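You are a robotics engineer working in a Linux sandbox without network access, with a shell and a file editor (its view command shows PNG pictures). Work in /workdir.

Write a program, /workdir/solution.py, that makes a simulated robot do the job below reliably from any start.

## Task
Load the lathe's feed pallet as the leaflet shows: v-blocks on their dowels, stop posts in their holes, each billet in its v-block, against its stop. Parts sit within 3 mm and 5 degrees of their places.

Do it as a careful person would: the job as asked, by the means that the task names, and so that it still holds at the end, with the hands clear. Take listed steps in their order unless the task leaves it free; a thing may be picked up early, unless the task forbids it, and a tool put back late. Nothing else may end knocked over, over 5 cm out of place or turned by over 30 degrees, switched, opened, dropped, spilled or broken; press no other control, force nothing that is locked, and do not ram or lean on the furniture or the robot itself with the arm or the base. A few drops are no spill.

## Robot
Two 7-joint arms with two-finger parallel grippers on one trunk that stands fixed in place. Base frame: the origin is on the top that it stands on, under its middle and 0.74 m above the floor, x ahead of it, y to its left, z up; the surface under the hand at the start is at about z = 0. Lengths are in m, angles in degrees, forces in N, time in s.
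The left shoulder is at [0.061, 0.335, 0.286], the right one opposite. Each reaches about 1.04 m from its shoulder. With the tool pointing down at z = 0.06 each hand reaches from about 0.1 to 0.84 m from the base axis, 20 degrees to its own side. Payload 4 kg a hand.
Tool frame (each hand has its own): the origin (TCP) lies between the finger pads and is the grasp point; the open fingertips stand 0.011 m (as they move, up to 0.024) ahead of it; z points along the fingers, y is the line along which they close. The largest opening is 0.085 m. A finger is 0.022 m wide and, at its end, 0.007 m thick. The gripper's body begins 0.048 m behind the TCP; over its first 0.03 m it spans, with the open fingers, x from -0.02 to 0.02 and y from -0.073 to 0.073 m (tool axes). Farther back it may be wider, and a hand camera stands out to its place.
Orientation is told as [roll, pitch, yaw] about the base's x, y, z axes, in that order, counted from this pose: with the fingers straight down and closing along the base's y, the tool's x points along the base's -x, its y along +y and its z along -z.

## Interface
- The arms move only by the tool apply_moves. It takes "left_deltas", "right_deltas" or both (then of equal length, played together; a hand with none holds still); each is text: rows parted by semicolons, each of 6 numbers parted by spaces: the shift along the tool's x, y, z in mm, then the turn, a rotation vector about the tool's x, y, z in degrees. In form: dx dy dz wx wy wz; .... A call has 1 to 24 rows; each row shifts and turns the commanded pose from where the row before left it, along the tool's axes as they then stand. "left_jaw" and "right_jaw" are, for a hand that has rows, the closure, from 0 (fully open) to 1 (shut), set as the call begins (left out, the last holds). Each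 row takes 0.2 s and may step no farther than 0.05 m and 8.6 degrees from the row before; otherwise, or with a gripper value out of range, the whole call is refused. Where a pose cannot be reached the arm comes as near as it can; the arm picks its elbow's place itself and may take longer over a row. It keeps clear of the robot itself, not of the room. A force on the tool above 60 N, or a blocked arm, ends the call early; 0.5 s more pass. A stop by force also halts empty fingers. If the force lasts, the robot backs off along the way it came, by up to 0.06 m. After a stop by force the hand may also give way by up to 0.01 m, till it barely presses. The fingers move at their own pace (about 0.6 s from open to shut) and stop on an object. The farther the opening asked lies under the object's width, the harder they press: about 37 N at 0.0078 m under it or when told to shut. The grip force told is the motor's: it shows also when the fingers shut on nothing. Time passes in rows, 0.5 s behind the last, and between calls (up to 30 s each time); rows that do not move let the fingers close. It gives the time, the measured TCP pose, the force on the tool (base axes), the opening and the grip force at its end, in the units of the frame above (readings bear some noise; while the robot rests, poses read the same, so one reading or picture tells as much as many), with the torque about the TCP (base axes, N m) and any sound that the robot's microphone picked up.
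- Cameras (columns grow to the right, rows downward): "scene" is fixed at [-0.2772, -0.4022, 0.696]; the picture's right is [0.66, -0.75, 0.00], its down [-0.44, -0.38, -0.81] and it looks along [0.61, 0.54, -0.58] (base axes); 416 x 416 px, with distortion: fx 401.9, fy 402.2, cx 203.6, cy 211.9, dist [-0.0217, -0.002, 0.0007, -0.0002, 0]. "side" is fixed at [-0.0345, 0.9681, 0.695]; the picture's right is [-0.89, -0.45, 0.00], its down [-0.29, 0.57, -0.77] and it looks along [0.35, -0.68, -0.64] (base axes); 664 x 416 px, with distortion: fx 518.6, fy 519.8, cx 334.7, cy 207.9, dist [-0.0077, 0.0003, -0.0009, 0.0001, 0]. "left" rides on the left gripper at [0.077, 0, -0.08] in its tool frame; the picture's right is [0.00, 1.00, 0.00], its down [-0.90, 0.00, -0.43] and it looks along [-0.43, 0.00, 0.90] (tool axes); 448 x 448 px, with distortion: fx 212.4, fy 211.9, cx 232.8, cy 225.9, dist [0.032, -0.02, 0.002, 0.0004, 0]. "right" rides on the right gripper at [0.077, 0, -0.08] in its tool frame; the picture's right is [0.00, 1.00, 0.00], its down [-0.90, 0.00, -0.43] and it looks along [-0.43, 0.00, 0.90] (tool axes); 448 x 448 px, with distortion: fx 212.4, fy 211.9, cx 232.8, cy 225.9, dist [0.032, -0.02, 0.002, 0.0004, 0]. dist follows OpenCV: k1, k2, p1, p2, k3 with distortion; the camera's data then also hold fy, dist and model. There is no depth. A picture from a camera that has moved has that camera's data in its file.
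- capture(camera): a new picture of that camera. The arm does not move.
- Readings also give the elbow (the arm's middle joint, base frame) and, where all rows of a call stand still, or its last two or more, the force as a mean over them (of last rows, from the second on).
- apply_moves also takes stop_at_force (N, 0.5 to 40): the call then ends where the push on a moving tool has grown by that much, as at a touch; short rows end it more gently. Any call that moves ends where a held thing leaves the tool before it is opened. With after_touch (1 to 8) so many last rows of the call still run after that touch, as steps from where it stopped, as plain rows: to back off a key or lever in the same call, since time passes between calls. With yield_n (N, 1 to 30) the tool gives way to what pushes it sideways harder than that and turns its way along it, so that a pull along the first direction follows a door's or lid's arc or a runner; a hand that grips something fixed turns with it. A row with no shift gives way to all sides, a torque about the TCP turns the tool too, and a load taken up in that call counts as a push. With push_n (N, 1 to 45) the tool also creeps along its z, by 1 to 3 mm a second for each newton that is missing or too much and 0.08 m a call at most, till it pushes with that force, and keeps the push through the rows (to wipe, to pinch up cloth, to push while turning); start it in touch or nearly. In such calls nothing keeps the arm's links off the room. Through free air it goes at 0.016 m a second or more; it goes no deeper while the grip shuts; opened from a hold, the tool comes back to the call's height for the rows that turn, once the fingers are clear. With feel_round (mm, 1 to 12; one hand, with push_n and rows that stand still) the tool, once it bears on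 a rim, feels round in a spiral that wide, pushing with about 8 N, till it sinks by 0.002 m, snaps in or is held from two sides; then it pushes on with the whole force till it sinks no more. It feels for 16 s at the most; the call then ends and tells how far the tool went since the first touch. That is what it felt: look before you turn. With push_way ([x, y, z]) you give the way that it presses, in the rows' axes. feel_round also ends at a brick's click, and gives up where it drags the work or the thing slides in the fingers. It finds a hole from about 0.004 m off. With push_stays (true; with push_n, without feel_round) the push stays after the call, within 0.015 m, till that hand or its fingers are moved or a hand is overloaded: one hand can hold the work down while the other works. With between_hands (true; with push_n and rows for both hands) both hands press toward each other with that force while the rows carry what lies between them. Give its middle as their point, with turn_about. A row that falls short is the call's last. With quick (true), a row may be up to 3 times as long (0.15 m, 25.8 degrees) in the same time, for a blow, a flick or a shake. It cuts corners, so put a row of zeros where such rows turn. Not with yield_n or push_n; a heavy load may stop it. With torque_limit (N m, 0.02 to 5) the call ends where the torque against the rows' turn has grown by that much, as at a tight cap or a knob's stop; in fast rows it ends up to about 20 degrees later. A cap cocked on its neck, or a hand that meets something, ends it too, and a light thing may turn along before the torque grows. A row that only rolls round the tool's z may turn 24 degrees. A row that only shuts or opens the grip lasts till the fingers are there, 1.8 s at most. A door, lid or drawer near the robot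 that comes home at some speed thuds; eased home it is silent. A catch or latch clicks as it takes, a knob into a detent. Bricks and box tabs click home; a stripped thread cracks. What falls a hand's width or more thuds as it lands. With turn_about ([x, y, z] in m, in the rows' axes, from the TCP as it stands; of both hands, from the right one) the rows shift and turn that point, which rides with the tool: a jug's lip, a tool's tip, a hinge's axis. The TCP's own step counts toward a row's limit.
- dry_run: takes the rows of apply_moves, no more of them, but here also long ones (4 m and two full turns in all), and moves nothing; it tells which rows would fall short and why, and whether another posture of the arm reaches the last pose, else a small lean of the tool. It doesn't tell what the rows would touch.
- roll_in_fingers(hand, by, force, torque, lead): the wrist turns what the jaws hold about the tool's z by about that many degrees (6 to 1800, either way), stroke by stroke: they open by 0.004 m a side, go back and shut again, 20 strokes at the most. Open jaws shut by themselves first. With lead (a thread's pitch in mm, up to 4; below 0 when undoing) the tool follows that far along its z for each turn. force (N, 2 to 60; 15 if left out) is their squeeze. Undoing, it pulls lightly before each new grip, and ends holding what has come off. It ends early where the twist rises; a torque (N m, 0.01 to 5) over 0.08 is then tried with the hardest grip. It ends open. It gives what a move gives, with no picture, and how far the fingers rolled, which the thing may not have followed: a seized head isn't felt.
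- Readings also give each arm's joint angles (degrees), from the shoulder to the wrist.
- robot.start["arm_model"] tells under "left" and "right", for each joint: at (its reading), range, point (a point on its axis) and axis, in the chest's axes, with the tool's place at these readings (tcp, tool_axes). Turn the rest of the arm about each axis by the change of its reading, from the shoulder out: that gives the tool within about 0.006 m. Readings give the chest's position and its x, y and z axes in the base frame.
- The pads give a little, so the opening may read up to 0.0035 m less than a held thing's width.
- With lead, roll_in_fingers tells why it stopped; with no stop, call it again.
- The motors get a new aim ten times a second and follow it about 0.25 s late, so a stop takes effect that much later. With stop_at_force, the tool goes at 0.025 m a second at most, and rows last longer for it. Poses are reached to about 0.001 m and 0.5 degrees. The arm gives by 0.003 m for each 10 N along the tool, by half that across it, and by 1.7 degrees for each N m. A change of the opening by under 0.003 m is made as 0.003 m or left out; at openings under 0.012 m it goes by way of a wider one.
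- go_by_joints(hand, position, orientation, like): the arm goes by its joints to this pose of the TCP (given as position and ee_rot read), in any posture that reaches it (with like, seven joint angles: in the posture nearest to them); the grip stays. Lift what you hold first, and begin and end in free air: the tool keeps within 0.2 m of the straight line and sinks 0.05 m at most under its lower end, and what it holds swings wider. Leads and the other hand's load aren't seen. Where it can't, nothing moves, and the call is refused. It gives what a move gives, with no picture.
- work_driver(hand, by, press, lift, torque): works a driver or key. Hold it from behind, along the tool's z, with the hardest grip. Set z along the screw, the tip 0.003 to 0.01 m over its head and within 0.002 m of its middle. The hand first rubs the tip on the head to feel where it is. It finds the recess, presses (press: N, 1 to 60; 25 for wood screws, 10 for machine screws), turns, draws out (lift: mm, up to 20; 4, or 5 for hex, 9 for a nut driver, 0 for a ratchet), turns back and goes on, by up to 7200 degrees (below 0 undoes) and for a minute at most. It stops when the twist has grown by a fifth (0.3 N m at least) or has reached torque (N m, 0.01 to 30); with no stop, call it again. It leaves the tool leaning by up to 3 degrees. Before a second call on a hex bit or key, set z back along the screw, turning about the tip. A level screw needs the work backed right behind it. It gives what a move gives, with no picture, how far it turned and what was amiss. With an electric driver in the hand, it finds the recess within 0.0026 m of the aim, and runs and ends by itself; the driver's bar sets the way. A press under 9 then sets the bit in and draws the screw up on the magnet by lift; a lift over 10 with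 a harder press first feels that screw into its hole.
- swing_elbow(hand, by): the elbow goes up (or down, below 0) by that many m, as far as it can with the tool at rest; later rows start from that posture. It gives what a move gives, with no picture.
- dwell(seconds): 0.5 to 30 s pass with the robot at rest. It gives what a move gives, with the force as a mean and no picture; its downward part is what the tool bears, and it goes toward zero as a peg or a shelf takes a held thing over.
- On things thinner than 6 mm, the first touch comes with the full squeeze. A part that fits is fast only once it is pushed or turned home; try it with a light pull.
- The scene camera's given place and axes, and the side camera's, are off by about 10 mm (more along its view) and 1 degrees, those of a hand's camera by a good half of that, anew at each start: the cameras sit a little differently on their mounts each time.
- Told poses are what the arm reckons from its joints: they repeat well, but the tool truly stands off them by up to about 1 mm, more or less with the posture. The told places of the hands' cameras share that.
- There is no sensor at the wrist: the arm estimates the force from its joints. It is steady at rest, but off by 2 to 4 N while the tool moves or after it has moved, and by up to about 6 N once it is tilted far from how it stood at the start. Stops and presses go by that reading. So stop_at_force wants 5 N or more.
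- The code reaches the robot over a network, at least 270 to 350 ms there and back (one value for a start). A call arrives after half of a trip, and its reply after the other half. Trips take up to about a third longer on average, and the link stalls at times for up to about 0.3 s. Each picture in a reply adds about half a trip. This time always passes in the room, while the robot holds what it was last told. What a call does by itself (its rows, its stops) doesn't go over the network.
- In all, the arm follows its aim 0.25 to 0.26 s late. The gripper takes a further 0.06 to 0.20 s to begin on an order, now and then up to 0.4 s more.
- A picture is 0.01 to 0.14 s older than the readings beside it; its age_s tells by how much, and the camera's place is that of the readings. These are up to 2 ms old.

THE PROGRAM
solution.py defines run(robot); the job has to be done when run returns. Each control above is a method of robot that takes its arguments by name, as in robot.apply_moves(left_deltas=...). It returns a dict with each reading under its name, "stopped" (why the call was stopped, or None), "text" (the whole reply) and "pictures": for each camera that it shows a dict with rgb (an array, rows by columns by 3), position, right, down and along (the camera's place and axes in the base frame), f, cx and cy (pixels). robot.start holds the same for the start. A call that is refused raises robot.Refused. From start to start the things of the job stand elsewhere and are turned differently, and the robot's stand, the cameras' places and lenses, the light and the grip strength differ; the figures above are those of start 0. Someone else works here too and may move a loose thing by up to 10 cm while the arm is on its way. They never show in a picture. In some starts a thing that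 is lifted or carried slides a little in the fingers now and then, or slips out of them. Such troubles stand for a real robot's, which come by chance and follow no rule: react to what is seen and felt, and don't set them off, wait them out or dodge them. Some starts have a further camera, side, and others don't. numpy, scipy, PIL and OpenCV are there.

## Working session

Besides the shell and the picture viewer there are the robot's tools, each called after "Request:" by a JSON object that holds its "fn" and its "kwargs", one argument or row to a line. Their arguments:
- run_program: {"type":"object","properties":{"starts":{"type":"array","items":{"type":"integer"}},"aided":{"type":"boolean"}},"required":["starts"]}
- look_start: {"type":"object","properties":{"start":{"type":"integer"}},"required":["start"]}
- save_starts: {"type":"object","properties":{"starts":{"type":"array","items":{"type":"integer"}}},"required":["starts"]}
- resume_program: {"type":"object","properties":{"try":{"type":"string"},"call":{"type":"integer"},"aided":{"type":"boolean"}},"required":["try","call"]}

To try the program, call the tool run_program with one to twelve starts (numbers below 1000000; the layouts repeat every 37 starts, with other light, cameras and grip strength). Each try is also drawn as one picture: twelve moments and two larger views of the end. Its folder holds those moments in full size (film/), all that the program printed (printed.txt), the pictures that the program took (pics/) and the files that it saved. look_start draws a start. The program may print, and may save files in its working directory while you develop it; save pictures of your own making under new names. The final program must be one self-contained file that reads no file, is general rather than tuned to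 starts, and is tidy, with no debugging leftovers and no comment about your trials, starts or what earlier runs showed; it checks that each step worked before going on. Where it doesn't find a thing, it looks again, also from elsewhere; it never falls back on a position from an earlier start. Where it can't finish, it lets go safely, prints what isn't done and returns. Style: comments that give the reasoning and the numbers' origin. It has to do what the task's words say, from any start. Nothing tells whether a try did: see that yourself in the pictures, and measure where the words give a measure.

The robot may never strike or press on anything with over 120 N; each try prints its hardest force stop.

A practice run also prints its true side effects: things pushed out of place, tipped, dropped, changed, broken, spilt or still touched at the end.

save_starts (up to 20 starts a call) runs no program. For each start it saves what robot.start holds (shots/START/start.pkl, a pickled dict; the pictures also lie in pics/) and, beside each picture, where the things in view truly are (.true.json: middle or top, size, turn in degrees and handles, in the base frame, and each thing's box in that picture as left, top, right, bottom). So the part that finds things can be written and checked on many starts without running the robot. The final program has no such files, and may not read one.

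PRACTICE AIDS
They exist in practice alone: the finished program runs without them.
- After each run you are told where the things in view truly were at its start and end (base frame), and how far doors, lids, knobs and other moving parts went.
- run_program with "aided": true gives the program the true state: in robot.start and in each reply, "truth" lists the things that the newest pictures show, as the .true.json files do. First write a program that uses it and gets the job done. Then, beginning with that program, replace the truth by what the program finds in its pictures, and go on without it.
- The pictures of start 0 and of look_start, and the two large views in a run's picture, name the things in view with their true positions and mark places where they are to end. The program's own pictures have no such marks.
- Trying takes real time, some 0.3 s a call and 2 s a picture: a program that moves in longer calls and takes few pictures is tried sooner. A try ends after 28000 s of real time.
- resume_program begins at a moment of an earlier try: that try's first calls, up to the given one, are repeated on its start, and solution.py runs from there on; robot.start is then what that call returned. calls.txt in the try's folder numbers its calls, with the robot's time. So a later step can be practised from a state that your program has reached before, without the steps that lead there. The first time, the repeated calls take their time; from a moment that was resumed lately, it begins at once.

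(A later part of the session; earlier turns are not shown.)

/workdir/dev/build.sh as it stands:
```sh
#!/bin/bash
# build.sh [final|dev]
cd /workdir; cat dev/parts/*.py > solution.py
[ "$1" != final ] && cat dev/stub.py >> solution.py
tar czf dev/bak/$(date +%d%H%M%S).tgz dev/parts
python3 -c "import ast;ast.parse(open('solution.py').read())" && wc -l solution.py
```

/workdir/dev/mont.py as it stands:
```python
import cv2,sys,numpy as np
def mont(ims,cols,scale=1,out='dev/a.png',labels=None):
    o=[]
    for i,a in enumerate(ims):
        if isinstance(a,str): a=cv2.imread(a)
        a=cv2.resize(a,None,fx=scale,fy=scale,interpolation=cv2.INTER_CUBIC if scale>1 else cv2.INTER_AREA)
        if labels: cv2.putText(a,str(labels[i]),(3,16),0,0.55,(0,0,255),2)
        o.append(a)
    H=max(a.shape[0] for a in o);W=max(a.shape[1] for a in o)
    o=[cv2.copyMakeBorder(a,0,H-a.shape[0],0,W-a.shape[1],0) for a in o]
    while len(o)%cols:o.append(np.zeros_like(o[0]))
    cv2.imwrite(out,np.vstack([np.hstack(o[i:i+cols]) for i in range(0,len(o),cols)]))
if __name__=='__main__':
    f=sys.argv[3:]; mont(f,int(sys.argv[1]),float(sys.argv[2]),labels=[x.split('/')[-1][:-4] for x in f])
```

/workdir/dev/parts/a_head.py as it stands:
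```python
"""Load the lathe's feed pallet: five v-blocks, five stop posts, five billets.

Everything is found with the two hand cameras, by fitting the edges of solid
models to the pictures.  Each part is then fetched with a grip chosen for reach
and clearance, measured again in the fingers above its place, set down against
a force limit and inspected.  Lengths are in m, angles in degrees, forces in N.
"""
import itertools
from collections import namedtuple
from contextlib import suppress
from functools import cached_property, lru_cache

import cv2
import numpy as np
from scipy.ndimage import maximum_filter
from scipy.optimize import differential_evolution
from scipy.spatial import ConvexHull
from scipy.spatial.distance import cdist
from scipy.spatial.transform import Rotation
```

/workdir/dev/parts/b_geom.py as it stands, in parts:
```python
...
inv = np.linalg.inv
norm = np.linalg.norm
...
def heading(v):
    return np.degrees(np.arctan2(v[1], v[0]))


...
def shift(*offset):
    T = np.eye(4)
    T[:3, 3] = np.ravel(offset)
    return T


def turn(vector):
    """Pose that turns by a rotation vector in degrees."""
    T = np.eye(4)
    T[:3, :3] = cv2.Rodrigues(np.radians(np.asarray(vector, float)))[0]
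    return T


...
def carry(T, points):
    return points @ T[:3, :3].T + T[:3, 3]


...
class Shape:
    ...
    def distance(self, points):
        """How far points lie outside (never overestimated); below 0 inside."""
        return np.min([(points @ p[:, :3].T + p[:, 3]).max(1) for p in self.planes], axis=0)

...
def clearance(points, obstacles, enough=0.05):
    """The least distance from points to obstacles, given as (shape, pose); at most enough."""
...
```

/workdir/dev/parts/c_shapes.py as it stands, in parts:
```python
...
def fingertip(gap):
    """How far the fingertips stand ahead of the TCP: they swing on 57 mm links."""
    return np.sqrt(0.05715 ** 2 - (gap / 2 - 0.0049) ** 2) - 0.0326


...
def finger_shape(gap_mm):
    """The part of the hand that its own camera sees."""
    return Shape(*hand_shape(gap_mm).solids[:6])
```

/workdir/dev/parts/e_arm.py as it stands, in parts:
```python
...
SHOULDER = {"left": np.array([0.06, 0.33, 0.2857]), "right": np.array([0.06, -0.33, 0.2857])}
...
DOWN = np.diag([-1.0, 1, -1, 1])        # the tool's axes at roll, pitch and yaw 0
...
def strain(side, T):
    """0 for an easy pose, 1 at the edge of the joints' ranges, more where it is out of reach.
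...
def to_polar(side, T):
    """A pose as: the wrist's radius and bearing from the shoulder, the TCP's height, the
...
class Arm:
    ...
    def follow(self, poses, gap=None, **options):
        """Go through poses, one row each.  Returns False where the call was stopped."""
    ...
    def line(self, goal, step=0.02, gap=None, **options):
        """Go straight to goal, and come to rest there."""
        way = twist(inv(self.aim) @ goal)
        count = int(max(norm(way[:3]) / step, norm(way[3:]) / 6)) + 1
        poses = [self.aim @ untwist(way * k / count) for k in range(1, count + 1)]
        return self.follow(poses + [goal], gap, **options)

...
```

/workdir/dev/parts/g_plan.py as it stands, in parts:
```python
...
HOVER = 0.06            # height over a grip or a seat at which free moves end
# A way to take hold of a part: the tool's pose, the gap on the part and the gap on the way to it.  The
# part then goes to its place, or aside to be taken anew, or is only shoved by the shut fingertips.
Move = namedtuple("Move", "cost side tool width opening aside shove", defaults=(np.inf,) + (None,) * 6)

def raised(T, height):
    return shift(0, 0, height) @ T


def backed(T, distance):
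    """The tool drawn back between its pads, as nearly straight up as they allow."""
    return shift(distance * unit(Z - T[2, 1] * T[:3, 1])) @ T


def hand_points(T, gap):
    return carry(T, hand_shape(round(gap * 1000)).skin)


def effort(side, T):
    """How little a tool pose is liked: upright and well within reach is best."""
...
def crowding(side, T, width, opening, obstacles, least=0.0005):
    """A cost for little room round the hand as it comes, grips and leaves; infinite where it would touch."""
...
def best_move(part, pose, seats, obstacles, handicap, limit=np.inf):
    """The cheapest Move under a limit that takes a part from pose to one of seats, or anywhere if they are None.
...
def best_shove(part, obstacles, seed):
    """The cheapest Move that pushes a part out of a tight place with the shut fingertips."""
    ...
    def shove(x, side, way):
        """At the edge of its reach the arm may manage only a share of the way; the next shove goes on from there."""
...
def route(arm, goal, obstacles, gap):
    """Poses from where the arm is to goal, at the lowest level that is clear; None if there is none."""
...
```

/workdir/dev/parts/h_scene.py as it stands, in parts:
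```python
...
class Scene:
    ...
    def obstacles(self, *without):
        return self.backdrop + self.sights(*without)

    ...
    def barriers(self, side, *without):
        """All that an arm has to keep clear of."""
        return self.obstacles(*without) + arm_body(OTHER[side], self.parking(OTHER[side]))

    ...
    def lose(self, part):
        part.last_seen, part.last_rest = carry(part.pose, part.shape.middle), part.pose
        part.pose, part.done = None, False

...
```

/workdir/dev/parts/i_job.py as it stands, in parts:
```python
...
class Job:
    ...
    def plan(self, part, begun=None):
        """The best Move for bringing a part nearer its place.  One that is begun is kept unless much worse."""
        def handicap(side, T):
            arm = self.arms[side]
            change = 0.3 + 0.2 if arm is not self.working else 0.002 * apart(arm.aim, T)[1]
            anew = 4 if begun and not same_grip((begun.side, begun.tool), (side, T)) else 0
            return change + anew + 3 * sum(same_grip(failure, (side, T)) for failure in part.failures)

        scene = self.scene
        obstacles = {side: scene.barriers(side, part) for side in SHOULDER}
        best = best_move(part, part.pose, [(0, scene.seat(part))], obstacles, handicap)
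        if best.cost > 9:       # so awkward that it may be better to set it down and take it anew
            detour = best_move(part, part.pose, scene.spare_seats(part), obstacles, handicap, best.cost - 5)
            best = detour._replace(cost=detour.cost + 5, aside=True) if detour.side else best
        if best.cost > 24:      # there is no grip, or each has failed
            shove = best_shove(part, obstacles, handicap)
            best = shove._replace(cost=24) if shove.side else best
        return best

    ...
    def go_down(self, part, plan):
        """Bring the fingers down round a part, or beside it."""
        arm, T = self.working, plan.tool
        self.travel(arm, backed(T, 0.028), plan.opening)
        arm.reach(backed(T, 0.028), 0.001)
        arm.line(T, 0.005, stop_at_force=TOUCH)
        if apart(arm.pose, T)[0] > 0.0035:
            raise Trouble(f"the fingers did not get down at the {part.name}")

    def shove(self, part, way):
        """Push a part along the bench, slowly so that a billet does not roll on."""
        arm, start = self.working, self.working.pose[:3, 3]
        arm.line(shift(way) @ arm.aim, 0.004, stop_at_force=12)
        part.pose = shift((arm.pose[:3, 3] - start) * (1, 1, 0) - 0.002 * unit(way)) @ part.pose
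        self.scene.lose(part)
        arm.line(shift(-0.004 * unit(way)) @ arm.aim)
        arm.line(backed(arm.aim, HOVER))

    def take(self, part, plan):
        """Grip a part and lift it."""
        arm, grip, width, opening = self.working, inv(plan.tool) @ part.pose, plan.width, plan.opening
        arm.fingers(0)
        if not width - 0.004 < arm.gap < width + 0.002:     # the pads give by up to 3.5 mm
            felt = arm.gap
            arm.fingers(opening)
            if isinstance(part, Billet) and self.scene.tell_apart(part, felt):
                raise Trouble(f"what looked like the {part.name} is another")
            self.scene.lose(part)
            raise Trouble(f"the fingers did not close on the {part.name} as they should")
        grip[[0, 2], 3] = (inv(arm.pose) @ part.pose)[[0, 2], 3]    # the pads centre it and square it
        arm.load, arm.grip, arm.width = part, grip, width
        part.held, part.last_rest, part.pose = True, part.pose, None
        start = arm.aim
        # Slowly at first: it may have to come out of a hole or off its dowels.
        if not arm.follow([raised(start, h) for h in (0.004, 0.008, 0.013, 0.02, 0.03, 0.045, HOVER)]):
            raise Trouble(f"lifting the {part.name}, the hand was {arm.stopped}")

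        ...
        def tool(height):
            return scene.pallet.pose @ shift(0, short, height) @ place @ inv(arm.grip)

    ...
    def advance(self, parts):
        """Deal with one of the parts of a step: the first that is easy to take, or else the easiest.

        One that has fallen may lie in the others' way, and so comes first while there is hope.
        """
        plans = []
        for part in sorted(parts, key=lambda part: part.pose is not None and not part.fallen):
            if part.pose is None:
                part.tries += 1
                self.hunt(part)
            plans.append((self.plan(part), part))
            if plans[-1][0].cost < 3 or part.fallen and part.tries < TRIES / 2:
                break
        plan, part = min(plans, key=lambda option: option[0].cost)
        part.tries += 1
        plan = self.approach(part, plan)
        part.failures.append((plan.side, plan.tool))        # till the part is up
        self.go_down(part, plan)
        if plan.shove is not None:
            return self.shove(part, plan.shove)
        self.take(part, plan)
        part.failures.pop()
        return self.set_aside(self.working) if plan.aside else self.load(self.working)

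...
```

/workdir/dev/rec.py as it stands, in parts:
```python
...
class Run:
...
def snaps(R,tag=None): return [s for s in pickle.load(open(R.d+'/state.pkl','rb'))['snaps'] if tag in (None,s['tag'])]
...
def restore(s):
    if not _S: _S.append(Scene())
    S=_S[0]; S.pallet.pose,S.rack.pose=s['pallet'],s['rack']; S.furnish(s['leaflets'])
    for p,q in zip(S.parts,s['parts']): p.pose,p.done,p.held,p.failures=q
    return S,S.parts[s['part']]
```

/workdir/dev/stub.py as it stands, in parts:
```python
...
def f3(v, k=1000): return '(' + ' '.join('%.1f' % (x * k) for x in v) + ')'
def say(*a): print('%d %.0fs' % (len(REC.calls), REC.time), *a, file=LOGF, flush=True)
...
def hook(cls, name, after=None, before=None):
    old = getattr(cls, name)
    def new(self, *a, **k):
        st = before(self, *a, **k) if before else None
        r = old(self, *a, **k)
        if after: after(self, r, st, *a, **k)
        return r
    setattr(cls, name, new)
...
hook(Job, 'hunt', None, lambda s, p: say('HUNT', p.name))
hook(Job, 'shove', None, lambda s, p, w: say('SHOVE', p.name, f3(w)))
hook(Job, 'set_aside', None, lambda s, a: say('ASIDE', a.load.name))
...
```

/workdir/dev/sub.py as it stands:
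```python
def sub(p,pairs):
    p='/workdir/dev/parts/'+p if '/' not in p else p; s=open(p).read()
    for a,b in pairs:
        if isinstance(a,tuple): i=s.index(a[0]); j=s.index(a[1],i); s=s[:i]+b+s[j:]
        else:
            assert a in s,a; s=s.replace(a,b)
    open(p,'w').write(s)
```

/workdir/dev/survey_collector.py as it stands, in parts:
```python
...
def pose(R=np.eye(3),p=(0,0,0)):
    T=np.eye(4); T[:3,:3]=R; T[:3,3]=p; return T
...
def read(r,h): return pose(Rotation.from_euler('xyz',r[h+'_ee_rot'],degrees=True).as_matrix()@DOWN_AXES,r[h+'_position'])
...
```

```bash
cd /workdir && mkdir -p /tmp/old && tar xzf dev/bak/24174926.tgz -C /tmp/old && sed -n '/^def bearing_on/,/^def route/p' /tmp/old/dev/parts/g_plan.py; cat dev/lib.py | head -40; ls runs | tail -20
```

```text
def bearing_on(part, T, direction):
    """The shut fingers, drawn back from T till they are just free of a part: in its groove, or behind it."""
    skin, inside = carry(T, finger_shape(0).skin), False
    for back in np.arange(-0.016, 0.1, 0.002):
        free = clearance(skin - back * direction, [(part.shape, part.pose)], 0.002) > 0.001
        if free and inside:
            return shift(-back * direction) @ T
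        inside = not free
    return None


def ways_out(part, obstacles):
    """(cost, shift) for pushes, square to a part's faces, that bring it where the fingers can get round it."""
    points = carry(part.pose, part.shape.skin)
    level = min(part.pose[:3, :3].T, key=lambda axis: abs(axis[2]))
    for angle in heading(level) + np.arange(0, 360, 90):
        best = (np.inf, None)
        for length in (0.03, 0.06, 0.09):
            way = length * turn(angle * Z)[:3, 0]
            swept = np.vstack([points + k * way + 0.004 * Z for k in (0.2, 0.4, 0.6, 0.8, 1)])
            if clearance(swept, obstacles["left"]) > -0.001:
                grip = best_move(part, shift(way) @ part.pose, None, obstacles, lambda *_: 0, 12)
                best = min(best, (30 * length + grip.cost, way), key=lambda o: o[0])
        if best[0] < np.inf:
            yield best


def best_shove(part, obstacles, handicap):
    """The cheapest Move that pushes a part out of a tight place with the shut fingertips."""
    points, middle = carry(part.pose, part.shape.skin), carry(part.pose, part.shape.middle)
    low, top = max(points[:, 2].min(), 0), points[:, 2].max()
    leans = [0 * X] + [lean * turn(a * Z)[:3, 0] for lean, step in ((15, 45), (30, 30), (38, 10), (46, 10))
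                       for a in range(0, 360, step)]
    tools = [turn(lean) @ turn(spin * Z) @ DOWN for lean in leans for spin in range(0, 360, 30)]
    # The tips bear on it low down, or else just under its top.
    poses = [(cost, shift(np.r_[middle[:2], z] - fingertip(0) * tool[:3, 2]) @ tool)
             for tool in tools for cost, z in ((0, low + 0.010), (1, top - 0.007), (2, top - 0.003))]
    options = [(cost + effort(side, T), side, T) for cost, T in poses for side in SHOULDER]
    best = Move()
    for (cost, way), (extra, side, T) in itertools.product(ways_out(part, obstacles),
                                                           sorted(options, key=lambda o: o[0])):
        T = bearing_on(part, T, unit(way)) if cost + extra < best.cost else None
        if T is None or handicap(side, T) >= 3:
            continue
        # At the edge of its reach the arm may manage only a share of the way; the next shove goes on from there.
        worst = 0
        for share in (0, 0.3, 0.65, 1):
            U = shift(share * way) @ T
            worst = max(worst, crowding(side, U, 0, 0, obstacles[side])) if effort(side, U) < np.inf else np.inf
            total = cost + extra + 4 * worst + 3 * (1 - share)
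            if worst == np.inf:
                break
            if share and total < best.cost:
                best = Move(total, side, T, 0, 0, shove=share * way + 0.003 * unit(way))
    return best


def route(arm, goal, obstacles, gap):
import glob,pickle,sys,json,time
sys.path.insert(0,'/workdir/dev')
from mont import mont
for _f in sorted(glob.glob('/workdir/dev/parts/*.py')): exec(compile(open(_f).read(),_f,'exec'))
def draw(view,items,sc=3,crop=True,others=(),pad=14):
    im=cv2.resize(view.rgb[...,::-1].clip(0,255).astype(np.uint8),None,fx=sc,fy=sc,interpolation=cv2.INTER_CUBIC); alls=[]
    for shape,T in items:
        eye=carry(inv(T),view.eye[:3,3]); e=shape.outline(eye)[:,:3] if len(shape.edges) else shape.skin
        e=e[~shape.hides(eye,e,-0.0005)]; p=carry(T,e)
        if len(shape.edges): p=p[view.sees(p,others)]
        uv=view.project(p); alls.append(uv)
        for u,v in (uv+.5)*sc-.5:
            if abs(u)<9999 and abs(v)<9999: cv2.circle(im,(int(round(u)),int(round(v))),1,(255,0,255),-1)
    if crop:
        uv=np.vstack(alls)
        if len(uv):
            a=np.clip(uv.min(0)-pad,0,440).astype(int)*sc; b=np.clip(uv.max(0)+pad,8,448).astype(int)*sc; im=im[a[1]:b[1],a[0]:b[0]]
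    return im
def truth(s):
    T={}
    for f in glob.glob(f'/workdir/shots/{s}/pics/*.true.json'):
        for t in json.load(open(f))['things']: T[(t['name'],tuple(t['centre']))]=t
    return list(T.values())
def tpose(t):
    c=np.array(t['centre']); n=t['name']
    if 'billet' in n: return shift(c)@turn(t['yaw']*Z)@turn(90*Y)
    if 'post' in n: return shift(c[0],c[1],t['foot_top_z'][0]+SPIGOT)
    return shift(c[0],c[1],t['foot_top_z'][0])@turn(t['yaw']*Z)
019_start31
019_start32
019_start4
020_start29
020_start33
020_start34
020_start35
020_start36
020_start39
020_start42
020_start47
020_start50
020_start58
020_start60
020_start62
021_start116
021_start153
021_start5
021_start79
022_start5
```

View /workdir/runs/022_start5/pics/000_side.png

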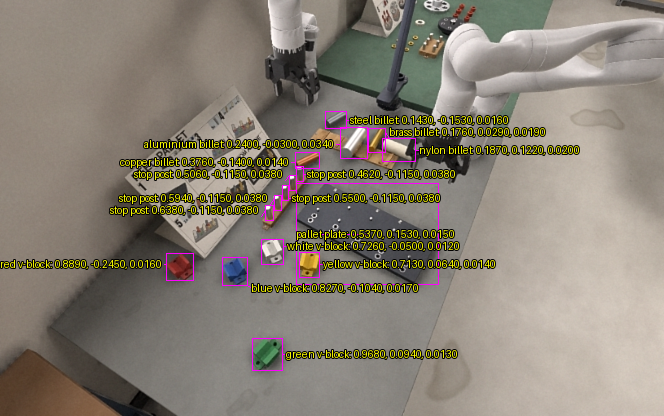

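View /workdir/runs/022_start5/pics/000_scene.png

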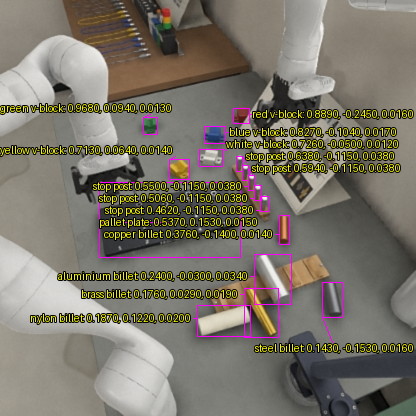

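```bash
cd /workdir && grep -l SHOVE runs/*/log.txt; grep -c ASIDE runs/019*/log.txt runs/020*/log.txt | grep -v ':0'; for f in $(grep -l SHOVE runs/*/log.txt); do echo $f; grep -A6 SHOVE $f | cut -c1-170 | head -24; done; grep -n "truncated\|def check" dev/parts/h_scene.py; sed -n '/def check(self/,/def check_pallet/p' dev/parts/h_scene.py
```

```text
runs/021_start5/log.txt
runs/020_start42/log.txt:1
runs/021_start5/log.txt
191 636s SHOVE red v-block (29.1 -7.5 0.0)
192 639s guarded free off (-0.2 -0.8 0.5) 0.4deg F (-0.7 -0.5 0.3)
194 642s HUNT red v-block
203 671s search red v-block 0.48 (913.3 -249.5 15.9) up(-0.0 -0.0 1.0) err(0.3 -1.5 -0.1) tilt 0
203 671s refit red v-block 0.77 moved(-0.1 0.1 -0.1)0.3deg err(0.2 -1.4 -0.0) tilt 0
203 671s plan red v-block 24.00 right [0.69, 21.44, 0.04, -40.4, -21.99, 188.56] (0, 0, None, array([ 0.01852599, -0.00988876,  0.        ]))
210 714s refit red v-block 0.85 moved(-0.1 1.3 -0.5)0.8deg err(0.1 -0.0 -0.5) tilt 0
--
212 730s SHOVE red v-block (18.5 -10.0 0.0)
213 732s guarded free off (0.1 0.9 0.1) 0.3deg F (-1.9 -1.7 -0.5)
216 740s cpu 284
167:    def check(self, part, view):
176:    def check_round(self, point, view, but):
186:    def check_pallet(self, view, held=()):
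    def check(self, part, view):
        """Whether a loose part is still there.  If not, it is searched for: it may have been moved by 0.1."""
        pose, support = fit_pose([view], part.shape, part.pose, fitting_doubt(part, [view]), self.sights(part))
        if support > part.faint and norm(carry(pose, part.shape.middle) - carry(part.pose, part.shape.middle)) < 0.015:
            return True
        self.lose(part)
        self.find(part, [view], (shift(*part.last_seen[:2], 0), 0.15, 0.15))
        return False

    def check_round(self, point, view, but):
        """Follow the blocks and billets that lie near a point and in full view, in case one was moved."""
        for part in self.parts:
            if part is but or part.pose is None or part.done or isinstance(part, Post):
                continue
            points = carry(part.pose, part.shape.probes)
            if norm(points.mean(0) - point) < 0.16 and view.sees(points, self.sights(part)).mean() > 0.85:
                if not self.check(part, view) and part.pose is None:
                    part.pose = part.last_rest      # it stays an obstacle till it is seen elsewhere

    def check_pallet(self, view, held=()):
```

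```bash
cd /workdir && cat dev/sub.py && python3 - <<'EOF'
import re
p='dev/parts/g_plan.py'; s=open(p).read()
a=s.index('def bearing_on'); b=s.index('def route(')
new='''def resting_on(part, T):
    """The tool raised from T till its shut fingertips stand 2 mm over a part's top, or over its groove."""
    fingers, heights = carry(T, finger_shape(0).skin), np.arange(0, 0.06, 0.001)
    swept = fingers[fingers[:, 2] < fingers[:, 2].min() + 0.03] + heights[:, None, None] * Z
    gaps = part.shape.distance(carry(inv(part.pose), swept.reshape(-1, 3))).reshape(len(heights), -1)
    return raised(T, heights[gaps.min(1) < 0].max(initial=0) + 0.002)


def ways_out(part, obstacles):
    """(cost, shift) for ways along the bench to where the fingers can get round a part, without rolling it."""
    points = raised(part.pose, 0.004)
    points = carry(points, part.shape.skin)
    for angle in heading(part.pose[:3, 2]) + np.arange(0, 360, 180 if isinstance(part, Round) else 30):
        for length in (0.04, 0.07, 0.10):
            way = length * turn(angle * Z)[:3, 0]
            if clearance(np.vstack([points + k * way for k in (0.2, 0.4, 0.6, 0.8, 1)]), obstacles["left"]) < -0.001:
                break
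            grip = best_move(part, shift(way) @ part.pose, None, obstacles, lambda *_: 0, 12)
            if grip.side:
                yield 20 * length + grip.cost, way


def best_drag(part, obstacles, handicap):
    """The cheapest Move that draws a part out of a tight place, with the shut fingertips pressed on it."""
    middle = carry(part.pose, part.shape.middle)
    leans = [0 * X] + [lean * turn(a * Z)[:3, 0] for lean, step in ((15, 45), (30, 20), (38, 10), (46, 8), (53, 8))
                       for a in range(0, 360, step)]
    tools = [turn(lean) @ turn(spin * Z) @ DOWN for lean in leans for spin in range(0, 360, 20)]
    tools = [shift(middle - fingertip(0) * tool[:3, 2]) @ tool for tool in tools]
    best, ways = Move(), sorted(ways_out(part, obstacles), key=lambda o: o[0])
    for side, T in itertools.product(SHOULDER, tools if ways else ()):
        if effort(side, T) < best.cost:
            T = resting_on(part, T)
            cost = handicap(side, T) + effort(side, T) + 4 * crowding(side, T, 0, 0, obstacles[side])
            for extra, way in ways:
                path = [shift(k * way) @ T for k in (0.2, 0.5, 1)] if cost + extra < best.cost else ()
                if path and all(effort(side, U) + crowding(side, U, 0, 0, obstacles[side], 0.002) < np.inf for U in path):
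                    best = Move(cost + extra, side, T, 0, 0, drag=way)
    return best


'''
s=s[:a]+new+s[b:]
s=s.replace('''or is only shoved by the shut fingertips.
Move = namedtuple("Move", "cost side tool width opening aside shove",''','''or is only dragged by the shut fingertips.
Move = namedtuple("Move", "cost side tool width opening aside drag",''')
open(p,'w').write(s)
p='dev/parts/a_head.py'; s=open(p).read(); s=s.replace('from scipy.optimize import differential_evolution\n',''); open(p,'w').write(s)
EOF
cat > dev/x.py <<'EOF'
exec(open('/workdir/dev/rec.py').read())
for r in ('021_start79','021_start116','021_start153','020_start42'):
  R=Run(r); S,p=restore(snaps(R,'plan')[-1]); p.failures=[]
  obs={s:S.barriers(s,p) for s in SHOULDER}
  t0=time.time(); W=sorted(ways_out(p,obs),key=lambda o:o[0]); print(r,p.name,p.pose[:3,3]*1e3,'%.0fs'%(time.time()-t0),[(round(c,1),round(heading(w)),round(norm(w)*1e3)) for c,w in W[:6]])
  t0=time.time(); b=best_drag(p,obs,lambda *a:0)
  if not b.side: print('NONE'); continue
  ob=S.barriers(b.side,p); print('%.1f %.0fs'%(b.cost,time.time()-t0),to_polar(b.side,b.tool),b.drag*1e3,np.array([round(clearance(hand_points(shift(k*b.drag)@b.tool,0),ob,.03)*1e3,1) for k in (0,.1,.2,.5,1)]),np.array([strain(b.side,shift(k*b.drag)@b.tool) for k in (0,1)]),carry(inv(p.pose)@b.tool,fingertip(0)*Z)*1e3,flush=True)
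EOF
python3 dev/x.py
```

```text
def sub(p,pairs):
    p='/workdir/dev/parts/'+p if '/' not in p else p; s=open(p).read()
    for a,b in pairs:
        if isinstance(a,tuple): i=s.index(a[0]); j=s.index(a[1],i); s=s[:i]+b+s[j:]
        else:
            assert a in s,a; s=s.replace(a,b)
    open(p,'w').write(s)
021_start79 red v-block [ 890.71 -244.59   -0.2 ] 8s [(np.float64(5.5), 102, 70), (np.float64(5.7), 102, 100), (np.float64(6.2), 72, 70), (np.float64(7.1), 42, 70), (np.float64(7.4), 12, 70), (np.float64(7.5), 72, 100)]
8.4 13s [  0.71  17.91   0.05 -32.19 -20.19 202.09] [-14.79  68.42   0.  ] [ 9.8 11.9 14.7 23.7 30. ] [0.49 0.74] [-0.12 -0.06 33.5 ]
021_start116 red v-block [ 889.43 -245.15    0.22] 10s [(np.float64(5.2), 113, 100), (np.float64(5.8), 83, 70), (np.float64(5.9), 113, 70), (np.float64(6.8), 83, 100), (np.float64(6.9), 53, 70), (np.float64(7.4), 23, 70)]
8.1 15s [  0.71  17.9    0.05 -32.19 -20.19 202.1 ] [-38.75  92.19   0.  ] [ 8.4 11.3 14.1 17.6 30. ] [0.46 0.43] [-0.18 -0.02 33.5 ]
021_start153 red v-block [ 890.69 -244.66    0.19] 8s [(np.float64(5.3), 108, 70), (np.float64(5.5), 108, 100), (np.float64(6.1), 78, 70), (np.float64(7.1), 48, 70), (np.float64(7.1), 78, 100), (np.float64(7.4), 18, 70)]
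8.3 14s [  0.71  17.9    0.05 -32.19 -20.19 202.1 ] [-21.33  66.67   0.  ] [ 9.6 11.6 14.8 20.2 29.5] [0.49 0.57] [-0.17 -0.11 33.5 ]
020_start42 red v-block [ 891.08 -243.85    2.14] 12s [(np.float64(5.1), 114, 70), (np.float64(5.3), 114, 100), (np.float64(6.0), 84, 70), (np.float64(6.9), 84, 100), (np.float64(7.1), 54, 70), (np.float64(7.2), 54, 40)]
7.3 15s [  0.71  13.89   0.06 -20.8  -21.62 186.11] [-28.68  63.85   0.  ] [ 8.8 10.1  9.3 20.6 30. ] [0.5  0.32] [-0.04  0.22 33.5 ]
```

```bash
cd /workdir && python3 - <<'EOF'
import sys; sys.path.insert(0,'dev')
from sub import sub
sub('g_plan.py',[('''    points = raised(part.pose, 0.004)
    points = carry(points, part.shape.skin)
''','''    points = carry(raised(part.pose, 0.004), part.shape.skin)
'''),
('''            for extra, way in ways:
                path = [shift(k * way) @ T for k in (0.2, 0.5, 1)] if cost + extra < best.cost else ()
                if path and all(effort(side, U) + crowding(side, U, 0, 0, obstacles[side], 0.002) < np.inf for U in path):
                    best = Move(cost + extra, side, T, 0, 0, drag=way)
''','''            for extra, way in ways:
                hindrance = (effort(side, U) + crowding(side, U, 0, 0, obstacles[side], 0.002)
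                             for U in (shift(k * way) @ T for k in (0.2, 0.5, 1)))
                if cost + extra < best.cost and sum(hindrance) < np.inf:
                    best = Move(cost + extra, side, T, 0, 0, drag=way)
''')])
sub('i_job.py',[('''            shove = best_shove(part, obstacles, handicap)
            best = shove._replace(cost=24) if shove.side else best
''','''            drag = best_drag(part, obstacles, handicap)
            best = drag._replace(cost=24) if drag.side else best
'''),
('"""Bring the fingers down round a part, or beside it."""','"""Bring the fingers down round a part, or onto it."""'),
(('    def shove(self','    def take('),'''    def drag(self, part, way):
        """Press on a part and draw it along: the pads hold on it better than it does on the bench."""
        arm, start = self.working, self.working.aim
        path = [start] * 4 + [shift(k * way) @ start for k in np.linspace(0, 1, 20)]
        arm.follow(path, push_n=12, push_way=(-start[2, :3]).tolist())      # 12: the reading may be 6 N off
        arm.aim = arm.pose
        part.pose = shift(*(arm.pose - start)[:2, 3], 0) @ part.pose
        self.scene.lose(part)
        arm.line(backed(arm.aim, HOVER))

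'''),
('''        if plan.shove is not None:
            return self.shove(part, plan.shove)
''','''        if plan.drag is not None:
            return self.drag(part, plan.drag)
''')])
sub('dev/stub.py',[("hook(Job, 'shove', None, lambda s, p, w: say('SHOVE', p.name, f3(w)))","hook(Job, 'drag', None, lambda s, p, w: say('DRAG', p.name, f3(w)))")])
EOF
dev/build.sh dev
```

```text
1909 solution.py
```

Request:
{"fn": "run_program", "kwargs": {
  "starts": [5,79,116,190],
  "aided": true
}}

```text
start 5: the program ran to its end; ended at 757 s after 229 calls; force stops 0; side effects: none; picture: runs/023_start5/film.png
truly, at the start (base frame, m): pallet plate middle [0.537, 0.153, 0.015], turned -95.0 degrees; blue v-block middle [0.827, -0.104, 0.017], turned 150.0 degrees; stop post middle [0.638, -0.115, 0.038], turned 180.0 degrees; aluminium billet middle [0.24, -0.03, 0.034], turned -180.0 degrees; green v-block middle [0.968, 0.094, 0.013], turned -102.0 degrees; stop post middle [0.594, -0.115, 0.038], turned 180.0 degrees; copper billet middle [0.376, -0.14, 0.014], turned 152.0 degrees; red v-block middle [0.889, -0.245, 0.016], turned -14.0 degrees; stop post middle [0.55, -0.115, 0.038], turned 180.0 degrees; nylon billet middle [0.187, 0.122, 0.02], turned 86.0 degrees; yellow v-block middle [0.713, 0.064, 0.014], turned 107.0 degrees; stop post middle [0.506, -0.115, 0.038], turned 180.0 degrees; steel billet middle [0.143, -0.153, 0.016], turned 159.0 degrees; white v-block middle [0.726, -0.05, 0.012], turned -34.0 degrees; stop post middle [0.462, -0.115, 0.038], turned -180.0 degrees; brass billet middle [0.176, 0.029, 0.019], turned -175.0 degrees
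truly, at the end (base frame, m): pallet plate middle [0.537, 0.153, 0.015], turned -95.0 degrees; blue v-block middle [0.546, 0.305, 0.036], turned -95.0 degrees; stop post middle [0.638, -0.115, 0.038], turned 180.0 degrees; aluminium billet middle [0.24, -0.03, 0.034], turned -180.0 degrees; green v-block middle [0.54, 0.229, 0.032], turned -94.0 degrees; stop post middle [0.594, -0.115, 0.038], turned 180.0 degrees; copper billet middle [0.376, -0.14, 0.014], turned 152.0 degrees; red v-block middle [0.534, 0.153, 0.035], turned 85.0 degrees; stop post middle [0.55, -0.115, 0.038], turned 180.0 degrees; nylon billet middle [0.187, 0.122, 0.02], turned 86.0 degrees; yellow v-block middle [0.528, 0.078, 0.033], turned -95.0 degrees; stop post middle [0.506, -0.115, 0.038], turned 180.0 degrees; steel billet middle [0.143, -0.153, 0.016], turned 159.0 degrees; white v-block middle [0.522, 0.002, 0.031], turned -95.0 degrees; stop post middle [0.462, -0.115, 0.038], turned -180.0 degrees; brass billet middle [0.176, 0.029, 0.019], turned -175.0 degrees
Trouble: the right hand was stopped in row 2 (right hand): the arm was blocked (upper arm on something outside); the commanded pose is now the measured one.
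Trouble: no clear way for the left hand.
Trouble: no clear way for the left hand.
Trouble: no clear way for the left hand.
Trouble: no clear way for the right hand.
Trouble: no clear way for the right hand.
Trouble: no clear way for the right hand.
Trouble: no clear way for the right hand.
Trouble: the right hand was stopped in row 4 (right hand): the arm was blocked; the commanded pose is now the measured one.
Trouble: the right hand was stopped in row 3 (right hand): the arm was blocked; the commanded pose is now the measured one.
Trouble: the right hand was stopped in row 4 (right hand): the arm was blocked (upper arm on something outside); the commanded pose is now the measured one.
Trouble: the right hand was stopped in row 4 (right hand): the arm was blocked; the commanded pose is now the measured one.
Trouble: the right hand was stopped in row 4 (right hand): the arm was blocked; the commanded pose is now the measured one.
Trouble: the right hand was stopped in row 4 (right hand): the arm was blocked (upper arm on something outside); the commanded pose is now the measured one.
Trouble: the right hand was stopped in row 4 (right hand): the arm was blocked (upper arm on something outside); the commanded pose is now the measured one.
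Trouble: the right hand was stopped in row 4 (right hand): the arm was blocked; the commanded pose is now the measured one.
Trouble: the right hand was stopped in row 6 (right hand): the arm was blocked; the commanded pose is now the measured one.
Trouble: the right hand was stopped in row 2 (right hand): the arm was blocked; the commanded pose is now the measured one.
Not done: stop post 1, stop post 2, stop post 3, stop post 4, stop post 5, aluminium billet, nylon billet, brass billet, copper billet, steel billet

start 79: the program ran to its end; ended at 1198 s after 477 calls; force stops 0; side effects: none; picture: runs/023_start79/film.png
truly, at the start (base frame, m): pallet plate middle [0.537, 0.153, 0.015], turned -95.0 degrees; blue v-block middle [0.827, -0.104, 0.017], turned 150.0 degrees; stop post middle [0.638, -0.115, 0.038], turned 180.0 degrees; aluminium billet middle [0.24, -0.03, 0.034], turned -180.0 degrees; green v-block middle [0.968, 0.094, 0.013], turned -102.0 degrees; stop post middle [0.594, -0.115, 0.038], turned 180.0 degrees; copper billet middle [0.376, -0.14, 0.014], turned 152.0 degrees; red v-block middle [0.889, -0.245, 0.016], turned -14.0 degrees; stop post middle [0.55, -0.115, 0.038], turned 180.0 degrees; nylon billet middle [0.187, 0.122, 0.02], turned 86.0 degrees; yellow v-block middle [0.713, 0.064, 0.014], turned 107.0 degrees; stop post middle [0.506, -0.115, 0.038], turned 180.0 degrees; steel billet middle [0.143, -0.153, 0.016], turned 159.0 degrees; white v-block middle [0.726, -0.05, 0.012], turned -34.0 degrees; stop post middle [0.462, -0.115, 0.038], turned -180.0 degrees; brass billet middle [0.176, 0.029, 0.019], turned -175.0 degrees
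truly, at the end (base frame, m): pallet plate middle [0.537, 0.153, 0.015], turned -95.0 degrees; blue v-block middle [0.547, 0.305, 0.036], turned 85.0 degrees; stop post middle [0.591, -0.004, 0.039], turned 175.0 degrees; aluminium billet middle [0.547, 0.305, 0.065], turned -5.0 degrees; green v-block middle [0.54, 0.229, 0.032], turned -95.0 degrees; stop post middle [0.576, 0.074, 0.039], turned 176.0 degrees; copper billet middle [0.541, 0.229, 0.053], turned 175.0 degrees; red v-block middle [0.534, 0.154, 0.035], turned 85.0 degrees; stop post middle [0.602, 0.148, 0.039], turned 176.0 degrees; nylon billet middle [0.534, 0.154, 0.061], turned 175.0 degrees; yellow v-block middle [0.527, 0.078, 0.033], turned 86.0 degrees; stop post middle [0.589, 0.225, 0.039], turned 176.0 degrees; steel billet middle [0.528, 0.078, 0.056], turned 176.0 degrees; white v-block middle [0.521, 0.002, 0.031], turned -95.0 degrees; stop post middle [0.615, 0.299, 0.039], turned 176.0 degrees; brass billet middle [0.523, 0.002, 0.051], turned -5.0 degrees
Trouble: no clear way for the left hand.
Trouble: no clear way for the left hand.
Trouble: no clear way for the left hand.
Trouble: no clear way for the right hand.
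Trouble: lifting the aluminium billet, the hand was stopped in row 7 (left hand): the held thing left the tool; the commanded pose is now the measured one.
The pallet is loaded.

start 116: the program ran to its end; ended at 1130 s after 468 calls; force stops 0; side effects: none; picture: runs/023_start116/film.png
truly, at the start (base frame, m): pallet plate middle [0.537, 0.153, 0.015], turned -95.0 degrees; blue v-block middle [0.827, -0.104, 0.017], turned 150.0 degrees; stop post middle [0.638, -0.115, 0.038], turned 180.0 degrees; aluminium billet middle [0.24, -0.03, 0.034], turned -180.0 degrees; green v-block middle [0.968, 0.094, 0.013], turned -102.0 degrees; stop post middle [0.594, -0.115, 0.038], turned 180.0 degrees; copper billet middle [0.376, -0.14, 0.014], turned 152.0 degrees; red v-block middle [0.889, -0.245, 0.016], turned -14.0 degrees; stop post middle [0.55, -0.115, 0.038], turned 180.0 degrees; nylon billet middle [0.187, 0.122, 0.02], turned 86.0 degrees; yellow v-block middle [0.713, 0.064, 0.014], turned 107.0 degrees; stop post middle [0.506, -0.115, 0.038], turned 180.0 degrees; steel billet middle [0.143, -0.153, 0.016], turned 159.0 degrees; white v-block middle [0.726, -0.05, 0.012], turned -34.0 degrees; stop post middle [0.462, -0.115, 0.038], turned -180.0 degrees; brass billet middle [0.176, 0.029, 0.019], turned -175.0 degrees
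truly, at the end (base frame, m): pallet plate middle [0.537, 0.153, 0.015], turned -95.0 degrees; blue v-block middle [0.546, 0.305, 0.036], turned 85.0 degrees; stop post middle [0.59, -0.004, 0.039], turned 175.0 degrees; aluminium billet middle [0.547, 0.305, 0.065], turned 175.0 degrees; green v-block middle [0.54, 0.229, 0.032], turned -95.0 degrees; stop post middle [0.576, 0.074, 0.039], turned 175.0 degrees; copper billet middle [0.541, 0.229, 0.053], turned 175.0 degrees; red v-block middle [0.534, 0.154, 0.035], turned 85.0 degrees; stop post middle [0.602, 0.148, 0.039], turned 176.0 degrees; nylon billet middle [0.534, 0.154, 0.061], turned 175.0 degrees; yellow v-block middle [0.527, 0.077, 0.033], turned 85.0 degrees; stop post middle [0.589, 0.225, 0.039], turned 175.0 degrees; steel billet middle [0.528, 0.077, 0.056], turned 175.0 degrees; white v-block middle [0.521, 0.003, 0.031], turned -95.0 degrees; stop post middle [0.615, 0.299, 0.039], turned 175.0 degrees; brass billet middle [0.522, 0.002, 0.051], turned 175.0 degrees
Trouble: no clear way for the left hand.
Trouble: no clear way for the left hand.
Trouble: no clear way for the left hand.
Trouble: no clear way for the right hand.
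The pallet is loaded.

start 190: the program ran to its end; ended at 626 s after 209 calls; force stops 0; side effects: none; picture: runs/023_start190/film.png
truly, at the start (base frame, m): pallet plate middle [0.537, 0.153, 0.015], turned -95.0 degrees; blue v-block middle [0.827, -0.104, 0.017], turned 150.0 degrees; stop post middle [0.638, -0.115, 0.038], turned 180.0 degrees; aluminium billet middle [0.24, -0.03, 0.034], turned -180.0 degrees; green v-block middle [0.968, 0.094, 0.013], turned -102.0 degrees; stop post middle [0.594, -0.115, 0.038], turned 180.0 degrees; copper billet middle [0.376, -0.14, 0.014], turned 152.0 degrees; red v-block middle [0.889, -0.245, 0.016], turned -14.0 degrees; stop post middle [0.55, -0.115, 0.038], turned 180.0 degrees; nylon billet middle [0.187, 0.122, 0.02], turned 86.0 degrees; yellow v-block middle [0.713, 0.064, 0.014], turned 107.0 degrees; stop post middle [0.506, -0.115, 0.038], turned 180.0 degrees; steel billet middle [0.143, -0.153, 0.016], turned 159.0 degrees; white v-block middle [0.726, -0.05, 0.012], turned -34.0 degrees; stop post middle [0.462, -0.115, 0.038], turned -180.0 degrees; brass billet middle [0.176, 0.029, 0.019], turned -175.0 degrees
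truly, at the end (base frame, m): pallet plate middle [0.537, 0.153, 0.015], turned -95.0 degrees; blue v-block middle [0.547, 0.305, 0.036], turned -94.0 degrees; stop post middle [0.638, -0.115, 0.038], turned 180.0 degrees; aluminium billet middle [0.24, -0.03, 0.034], turned -180.0 degrees; green v-block middle [0.54, 0.229, 0.032], turned -95.0 degrees; stop post middle [0.594, -0.115, 0.038], turned 180.0 degrees; copper billet middle [0.376, -0.14, 0.014], turned 152.0 degrees; red v-block middle [0.534, 0.153, 0.035], turned 85.0 degrees; stop post middle [0.55, -0.115, 0.038], turned 180.0 degrees; nylon billet middle [0.187, 0.122, 0.02], turned 86.0 degrees; yellow v-block middle [0.528, 0.078, 0.033], turned -94.0 degrees; stop post middle [0.506, -0.115, 0.038], turned 180.0 degrees; steel billet middle [0.143, -0.153, 0.016], turned 159.0 degrees; white v-block middle [0.521, 0.002, 0.031], turned -95.0 degrees; stop post middle [0.462, -0.115, 0.038], turned -180.0 degrees; brass billet middle [0.176, 0.029, 0.019], turned -175.0 degrees
Trouble: no clear way for the right hand.
Trouble: no clear way for the right hand.
Trouble: no clear way for the right hand.
Trouble: no clear way for the right hand.
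Trouble: the right hand was stopped in row 3 (right hand): the arm was blocked; the commanded pose is now the measured one.
Trouble: the right hand was stopped in row 3 (right hand): the arm was blocked; the commanded pose is now the measured one.
Trouble: the right hand was stopped in row 4 (right hand): the arm was blocked; the commanded pose is now the measured one.
Trouble: the right hand was stopped in row 4 (right hand): the arm was blocked; the commanded pose is now the measured one.
Trouble: the right hand was stopped in row 4 (right hand): the arm was blocked; the commanded pose is now the measured one.
Trouble: the right hand was stopped in row 3 (right hand): the arm was blocked (upper arm on something outside); the commanded pose is now the measured one.
Trouble: the right hand was stopped in row 4 (right hand): the arm was blocked; the commanded pose is now the measured one.
Trouble: the right hand was stopped in row 4 (right hand): the arm was blocked (upper arm on something outside); the commanded pose is now the measured one.
Trouble: the right hand was stopped in row 4 (right hand): the arm was blocked (upper arm on something outside); the commanded pose is now the measured one.
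Trouble: the right hand was stopped in row 16 (right hand): the arm was blocked; the commanded pose is now the measured one.
Not done: stop post 1, stop post 2, stop post 3, stop post 4, stop post 5, aluminium billet, nylon billet, brass billet, copper billet, steel billet
```

```bash
cd /workdir && for s in 5 190; do echo == $s; sed -n '/DRAG/,$p' runs/023_start$s/log.txt | grep -v "^.* pallet 0\.\|inhand" | cut -c1-190 | head -42; done
```

```text
== 5
125 402s DRAG green v-block (-86.6 50.0 0.0)
127 409s HUNT green v-block
134 423s search green v-block 0.63 (866.0 153.0 13.1) up(-0.0 -0.0 1.0) err(0.0 -1.0 0.1) tilt 0
134 423s refit green v-block 0.76 moved(0.0 -0.0 -0.2)0.0deg err(0.0 -1.0 0.1) tilt 0
134 423s plan green v-block 9.92 left [0.69, -12.43, 0.03, 0.11, -24.0, 181.11] (0.048, 0.064, True, None)
134 423s plan red v-block 24.00 right [0.68, 19.89, 0.05, -38.96, -24.45, 200.11] (0, 0, None, array([4.2862638e-18, 7.0000000e-02, 0.0000000e+00]))
138 460s refit green v-block 0.73 moved(-0.2 0.3 -0.4)0.8deg err(-0.2 -0.8 -0.3) tilt 0
138 460s plan green v-block 9.79 left [0.69, -12.24, 0.03, -0.34, -24.01, 181.0] (0.048, 0.064, True, None)
140 468s guarded free off (0.2 -0.1 -0.1) 0.3deg F (0.4 -0.3 -2.2)
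141 470s shut gap 48.0 F (0.3 -0.2 -2.0) 25.8
142 472s ASIDE green v-block
147 485s guarded free off (0.8 -0.1 2.6) 0.4deg F (-1.3 1.6 4.5)
151 491s plan green v-block 0.27 left [0.4, -41.79, 0.03, 0.0, -0.0, 266.79] (0.048, 0.064, None, None)
155 496s refit green v-block 0.83 moved(0.1 -0.6 -0.5)0.6deg err(0.1 -1.0 -0.5) tilt 0
155 496s plan green v-block 0.22 left [0.4, -41.84, 0.02, 0.0, -0.0, 266.25] (0.048, 0.064, None, None)
157 501s guarded free off (-0.5 -0.3 -0.1) 0.1deg F (-0.9 0.3 -0.8)
158 503s shut gap 48.0 F (-1.5 0.4 -0.5) 26.3
165 516s guarded touch off (-0.0 0.1 4.6) 0.5deg F (-1.4 0.4 -1.7)
169 522s refit green v-block 0.77 moved(-0.2 0.2 -0.1)0.9deg err(0.3 -0.3 -0.2) tilt 0
169 522s SEATED green v-block 0.4mm 0.9deg
169 522s plan red v-block 24.00 right [0.68, 19.89, 0.05, -38.96, -24.45, 200.11] (0, 0, None, array([4.2862638e-18, 7.0000000e-02, 0.0000000e+00]))
175 552s refit red v-block 0.86 moved(-1.0 1.1 -0.2)0.0deg err(0.8 0.3 -0.7) tilt 0
175 552s plan red v-block 24.00 right [0.68, 20.0, 0.05, -39.01, -24.37, 200.0] (0, 0, None, array([4.2862638e-18, 7.0000000e-02, 0.0000000e+00]))
177 574s guarded free off (-0.3 -0.2 -0.2) 0.3deg F (-1.4 -1.6 -0.7)
177 574s DRAG red v-block (0.0 70.0 0.0)
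179 582s HUNT red v-block
192 634s search red v-block 0.51 (871.7 -161.2 16.1) up(-0.0 -0.0 1.0) err(-0.3 -0.2 0.1) tilt 0
192 634s refit red v-block 0.73 moved(-0.1 -0.4 -0.1)0.6deg err(-0.3 -0.7 -0.0) tilt 0
192 634s plan red v-block 7.24 right [0.72, 17.15, 0.03, -14.21, -19.34, 323.81] (0.04, 0.056, None, None)
194 660s TROUBLE no clear way for the right hand
194 660s plan red v-block 6.89 right [0.72, 17.15, 0.03, -14.21, -19.34, 143.81] (0.04, 0.056, None, None)
194 660s TROUBLE no clear way for the right hand
194 660s plan red v-block 9.89 right [0.72, 17.15, 0.03, -14.21, -19.34, 143.81] (0.04, 0.056, None, None)
194 660s TROUBLE no clear way for the right hand
194 660s plan red v-block 10.03 right [0.72, 17.15, 0.03, -14.21, -19.34, 323.81] (0.04, 0.056, None, None)
194 660s TROUBLE no clear way for the right hand
194 660s plan red v-block 12.76 right [0.64, 22.81, 0.04, -32.06, -35.73, 138.16] (0.04, 0.056, None, None)
198 683s refit red v-block 0.85 moved(0.1 1.8 -1.0)1.0deg err(-0.3 1.1 -1.0) tilt 0
198 683s plan red v-block 12.69 right [0.63, 22.62, 0.04, -31.21, -36.48, 138.35] (0.04, 0.056, None, None)
200 690s guarded free off (-0.4 -0.1 -0.8) 0.1deg F (-1.4 -2.6 0.1)
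201 692s shut gap 40.0 F (-1.3 -2.7 0.0) 25.7
204 698s TRUESLIDE red v-block world (-0.4 -1.0 -3.2) tool (-3.1 -0.3 1.4) tilt 4 foot/top [0.073, 0.108]
== 190
158 436s DRAG red v-block (0.0 70.0 0.0)
160 443s HUNT red v-block
173 495s search red v-block 0.54 (873.0 -160.8 16.4) up(-0.0 0.0 1.0) err(0.0 0.2 0.4) tilt 0
173 495s refit red v-block 0.73 moved(0.0 -0.0 0.0)0.1deg err(0.0 0.2 0.4) tilt 0
173 495s plan red v-block 7.15 right [0.72, 16.96, 0.03, -13.62, -19.79, 328.47] (0.04, 0.056, None, None)
175 523s TROUBLE no clear way for the right hand
175 523s plan red v-block 6.79 right [0.72, 16.96, 0.03, -13.62, -19.79, 148.47] (0.04, 0.056, None, None)
175 523s TROUBLE no clear way for the right hand
175 523s plan red v-block 9.79 right [0.72, 16.96, 0.03, -13.62, -19.79, 148.47] (0.04, 0.056, None, None)
175 523s TROUBLE no clear way for the right hand
175 523s plan red v-block 9.95 right [0.72, 16.96, 0.03, -13.62, -19.79, 328.47] (0.04, 0.056, None, None)
175 523s TROUBLE no clear way for the right hand
175 523s plan red v-block 12.75 right [0.63, 21.95, 0.04, -29.48, -37.9, 143.77] (0.04, 0.056, None, None)
179 547s refit red v-block 0.81 moved(-0.5 -1.0 -0.7)1.4deg err(-0.5 -0.8 -0.3) tilt 0
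179 547s plan red v-block 12.78 right [0.63, 21.53, 0.04, -28.5, -38.62, 143.54] (0.04, 0.056, None, None)
181 555s guarded free off (0.5 -0.1 -0.6) 0.3deg F (-0.6 -0.7 -1.4)
182 557s shut gap 40.0 F (2.7 -1.3 -2.0) 31.6
185 564s TRUESLIDE red v-block world (0.9 1.7 1.4) tool (2.2 0.8 0.4) tilt 1 foot/top [0.079, 0.11]
187 566s TRUESLIDE red v-block world (0.2 2.2 1.0) tool (2.2 0.0 1.0) tilt 0 foot/top [0.037, 0.069]
189 570s guarded touch off (0.3 -0.4 15.7) 0.1deg F (-3.2 -1.6 1.1)
190 572s guarded touch off (-0.1 0.2 13.8) 0.1deg F (-3.3 -1.8 1.9)
191 575s guarded free off (-0.4 -1.2 5.4) 1.3deg F (-2.7 -0.2 6.1)
192 575s TRUESLIDE red v-block world (0.7 2.5 1.2) tool (2.5 0.5 1.3) tilt 3 foot/top [0.019, 0.053]
196 582s refit red v-block 0.83 moved(-0.4 0.1 -0.2)0.7deg err(-0.8 -0.7 -1.1) tilt 0
196 582s SEATED red v-block 0.5mm 0.7deg
196 582s plan stop post 1 0.70 left [0.63, -45.04, 0.07, -5.68, 5.64, 225.21] (0.016, 0.032, None, None)
197 586s STOP stopped in row 3 (right hand): the arm was blocked; the commanded pose is now the measured one
197 586s TROUBLE the right hand was stopped in row 3 (right hand): the arm was blocked; the commanded pose is now the measured one
198 588s plan stop post 1 0.70 left [0.63, -45.04, 0.07, -5.68, 5.64, 225.21] (0.016, 0.032, None, None)
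199 591s STOP stopped in row 3 (right hand): the arm was blocked; the commanded pose is now the measured one
199 591s TROUBLE the right hand was stopped in row 3 (right hand): the arm was blocked; the commanded pose is now the measured one
200 593s plan stop post 1 0.70 left [0.63, -45.04, 0.07, -5.68, 5.64, 225.21] (0.016, 0.032, None, None)
201 596s STOP stopped in row 4 (right hand): the arm was blocked; the commanded pose is now the measured one
201 596s TROUBLE the right hand was stopped in row 4 (right hand): the arm was blocked; the commanded pose is now the measured one
201 596s plan stop post 1 0.70 left [0.63, -45.04, 0.07, -5.68, 5.64, 225.21] (0.016, 0.032, None, None)
202 600s STOP stopped in row 4 (right hand): the arm was blocked; the commanded pose is now the measured one
202 600s TROUBLE the right hand was stopped in row 4 (right hand): the arm was blocked; the commanded pose is now the measured one
202 600s plan stop post 1 0.70 left [0.63, -45.04, 0.07, -5.68, 5.64, 225.21] (0.016, 0.032, None, None)
203 604s STOP stopped in row 4 (right hand): the arm was blocked; the commanded pose is now the measured one
203 604s TROUBLE the right hand was stopped in row 4 (right hand): the arm was blocked; the commanded pose is now the measured one
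203 604s plan stop post 1 0.70 left [0.63, -45.04, 0.07, -5.68, 5.64, 225.21] (0.016, 0.032, None, None)
204 607s STOP stopped in row 3 (right hand): the arm was blocked (upper arm on something outside); the commanded pose is now the measured one
```

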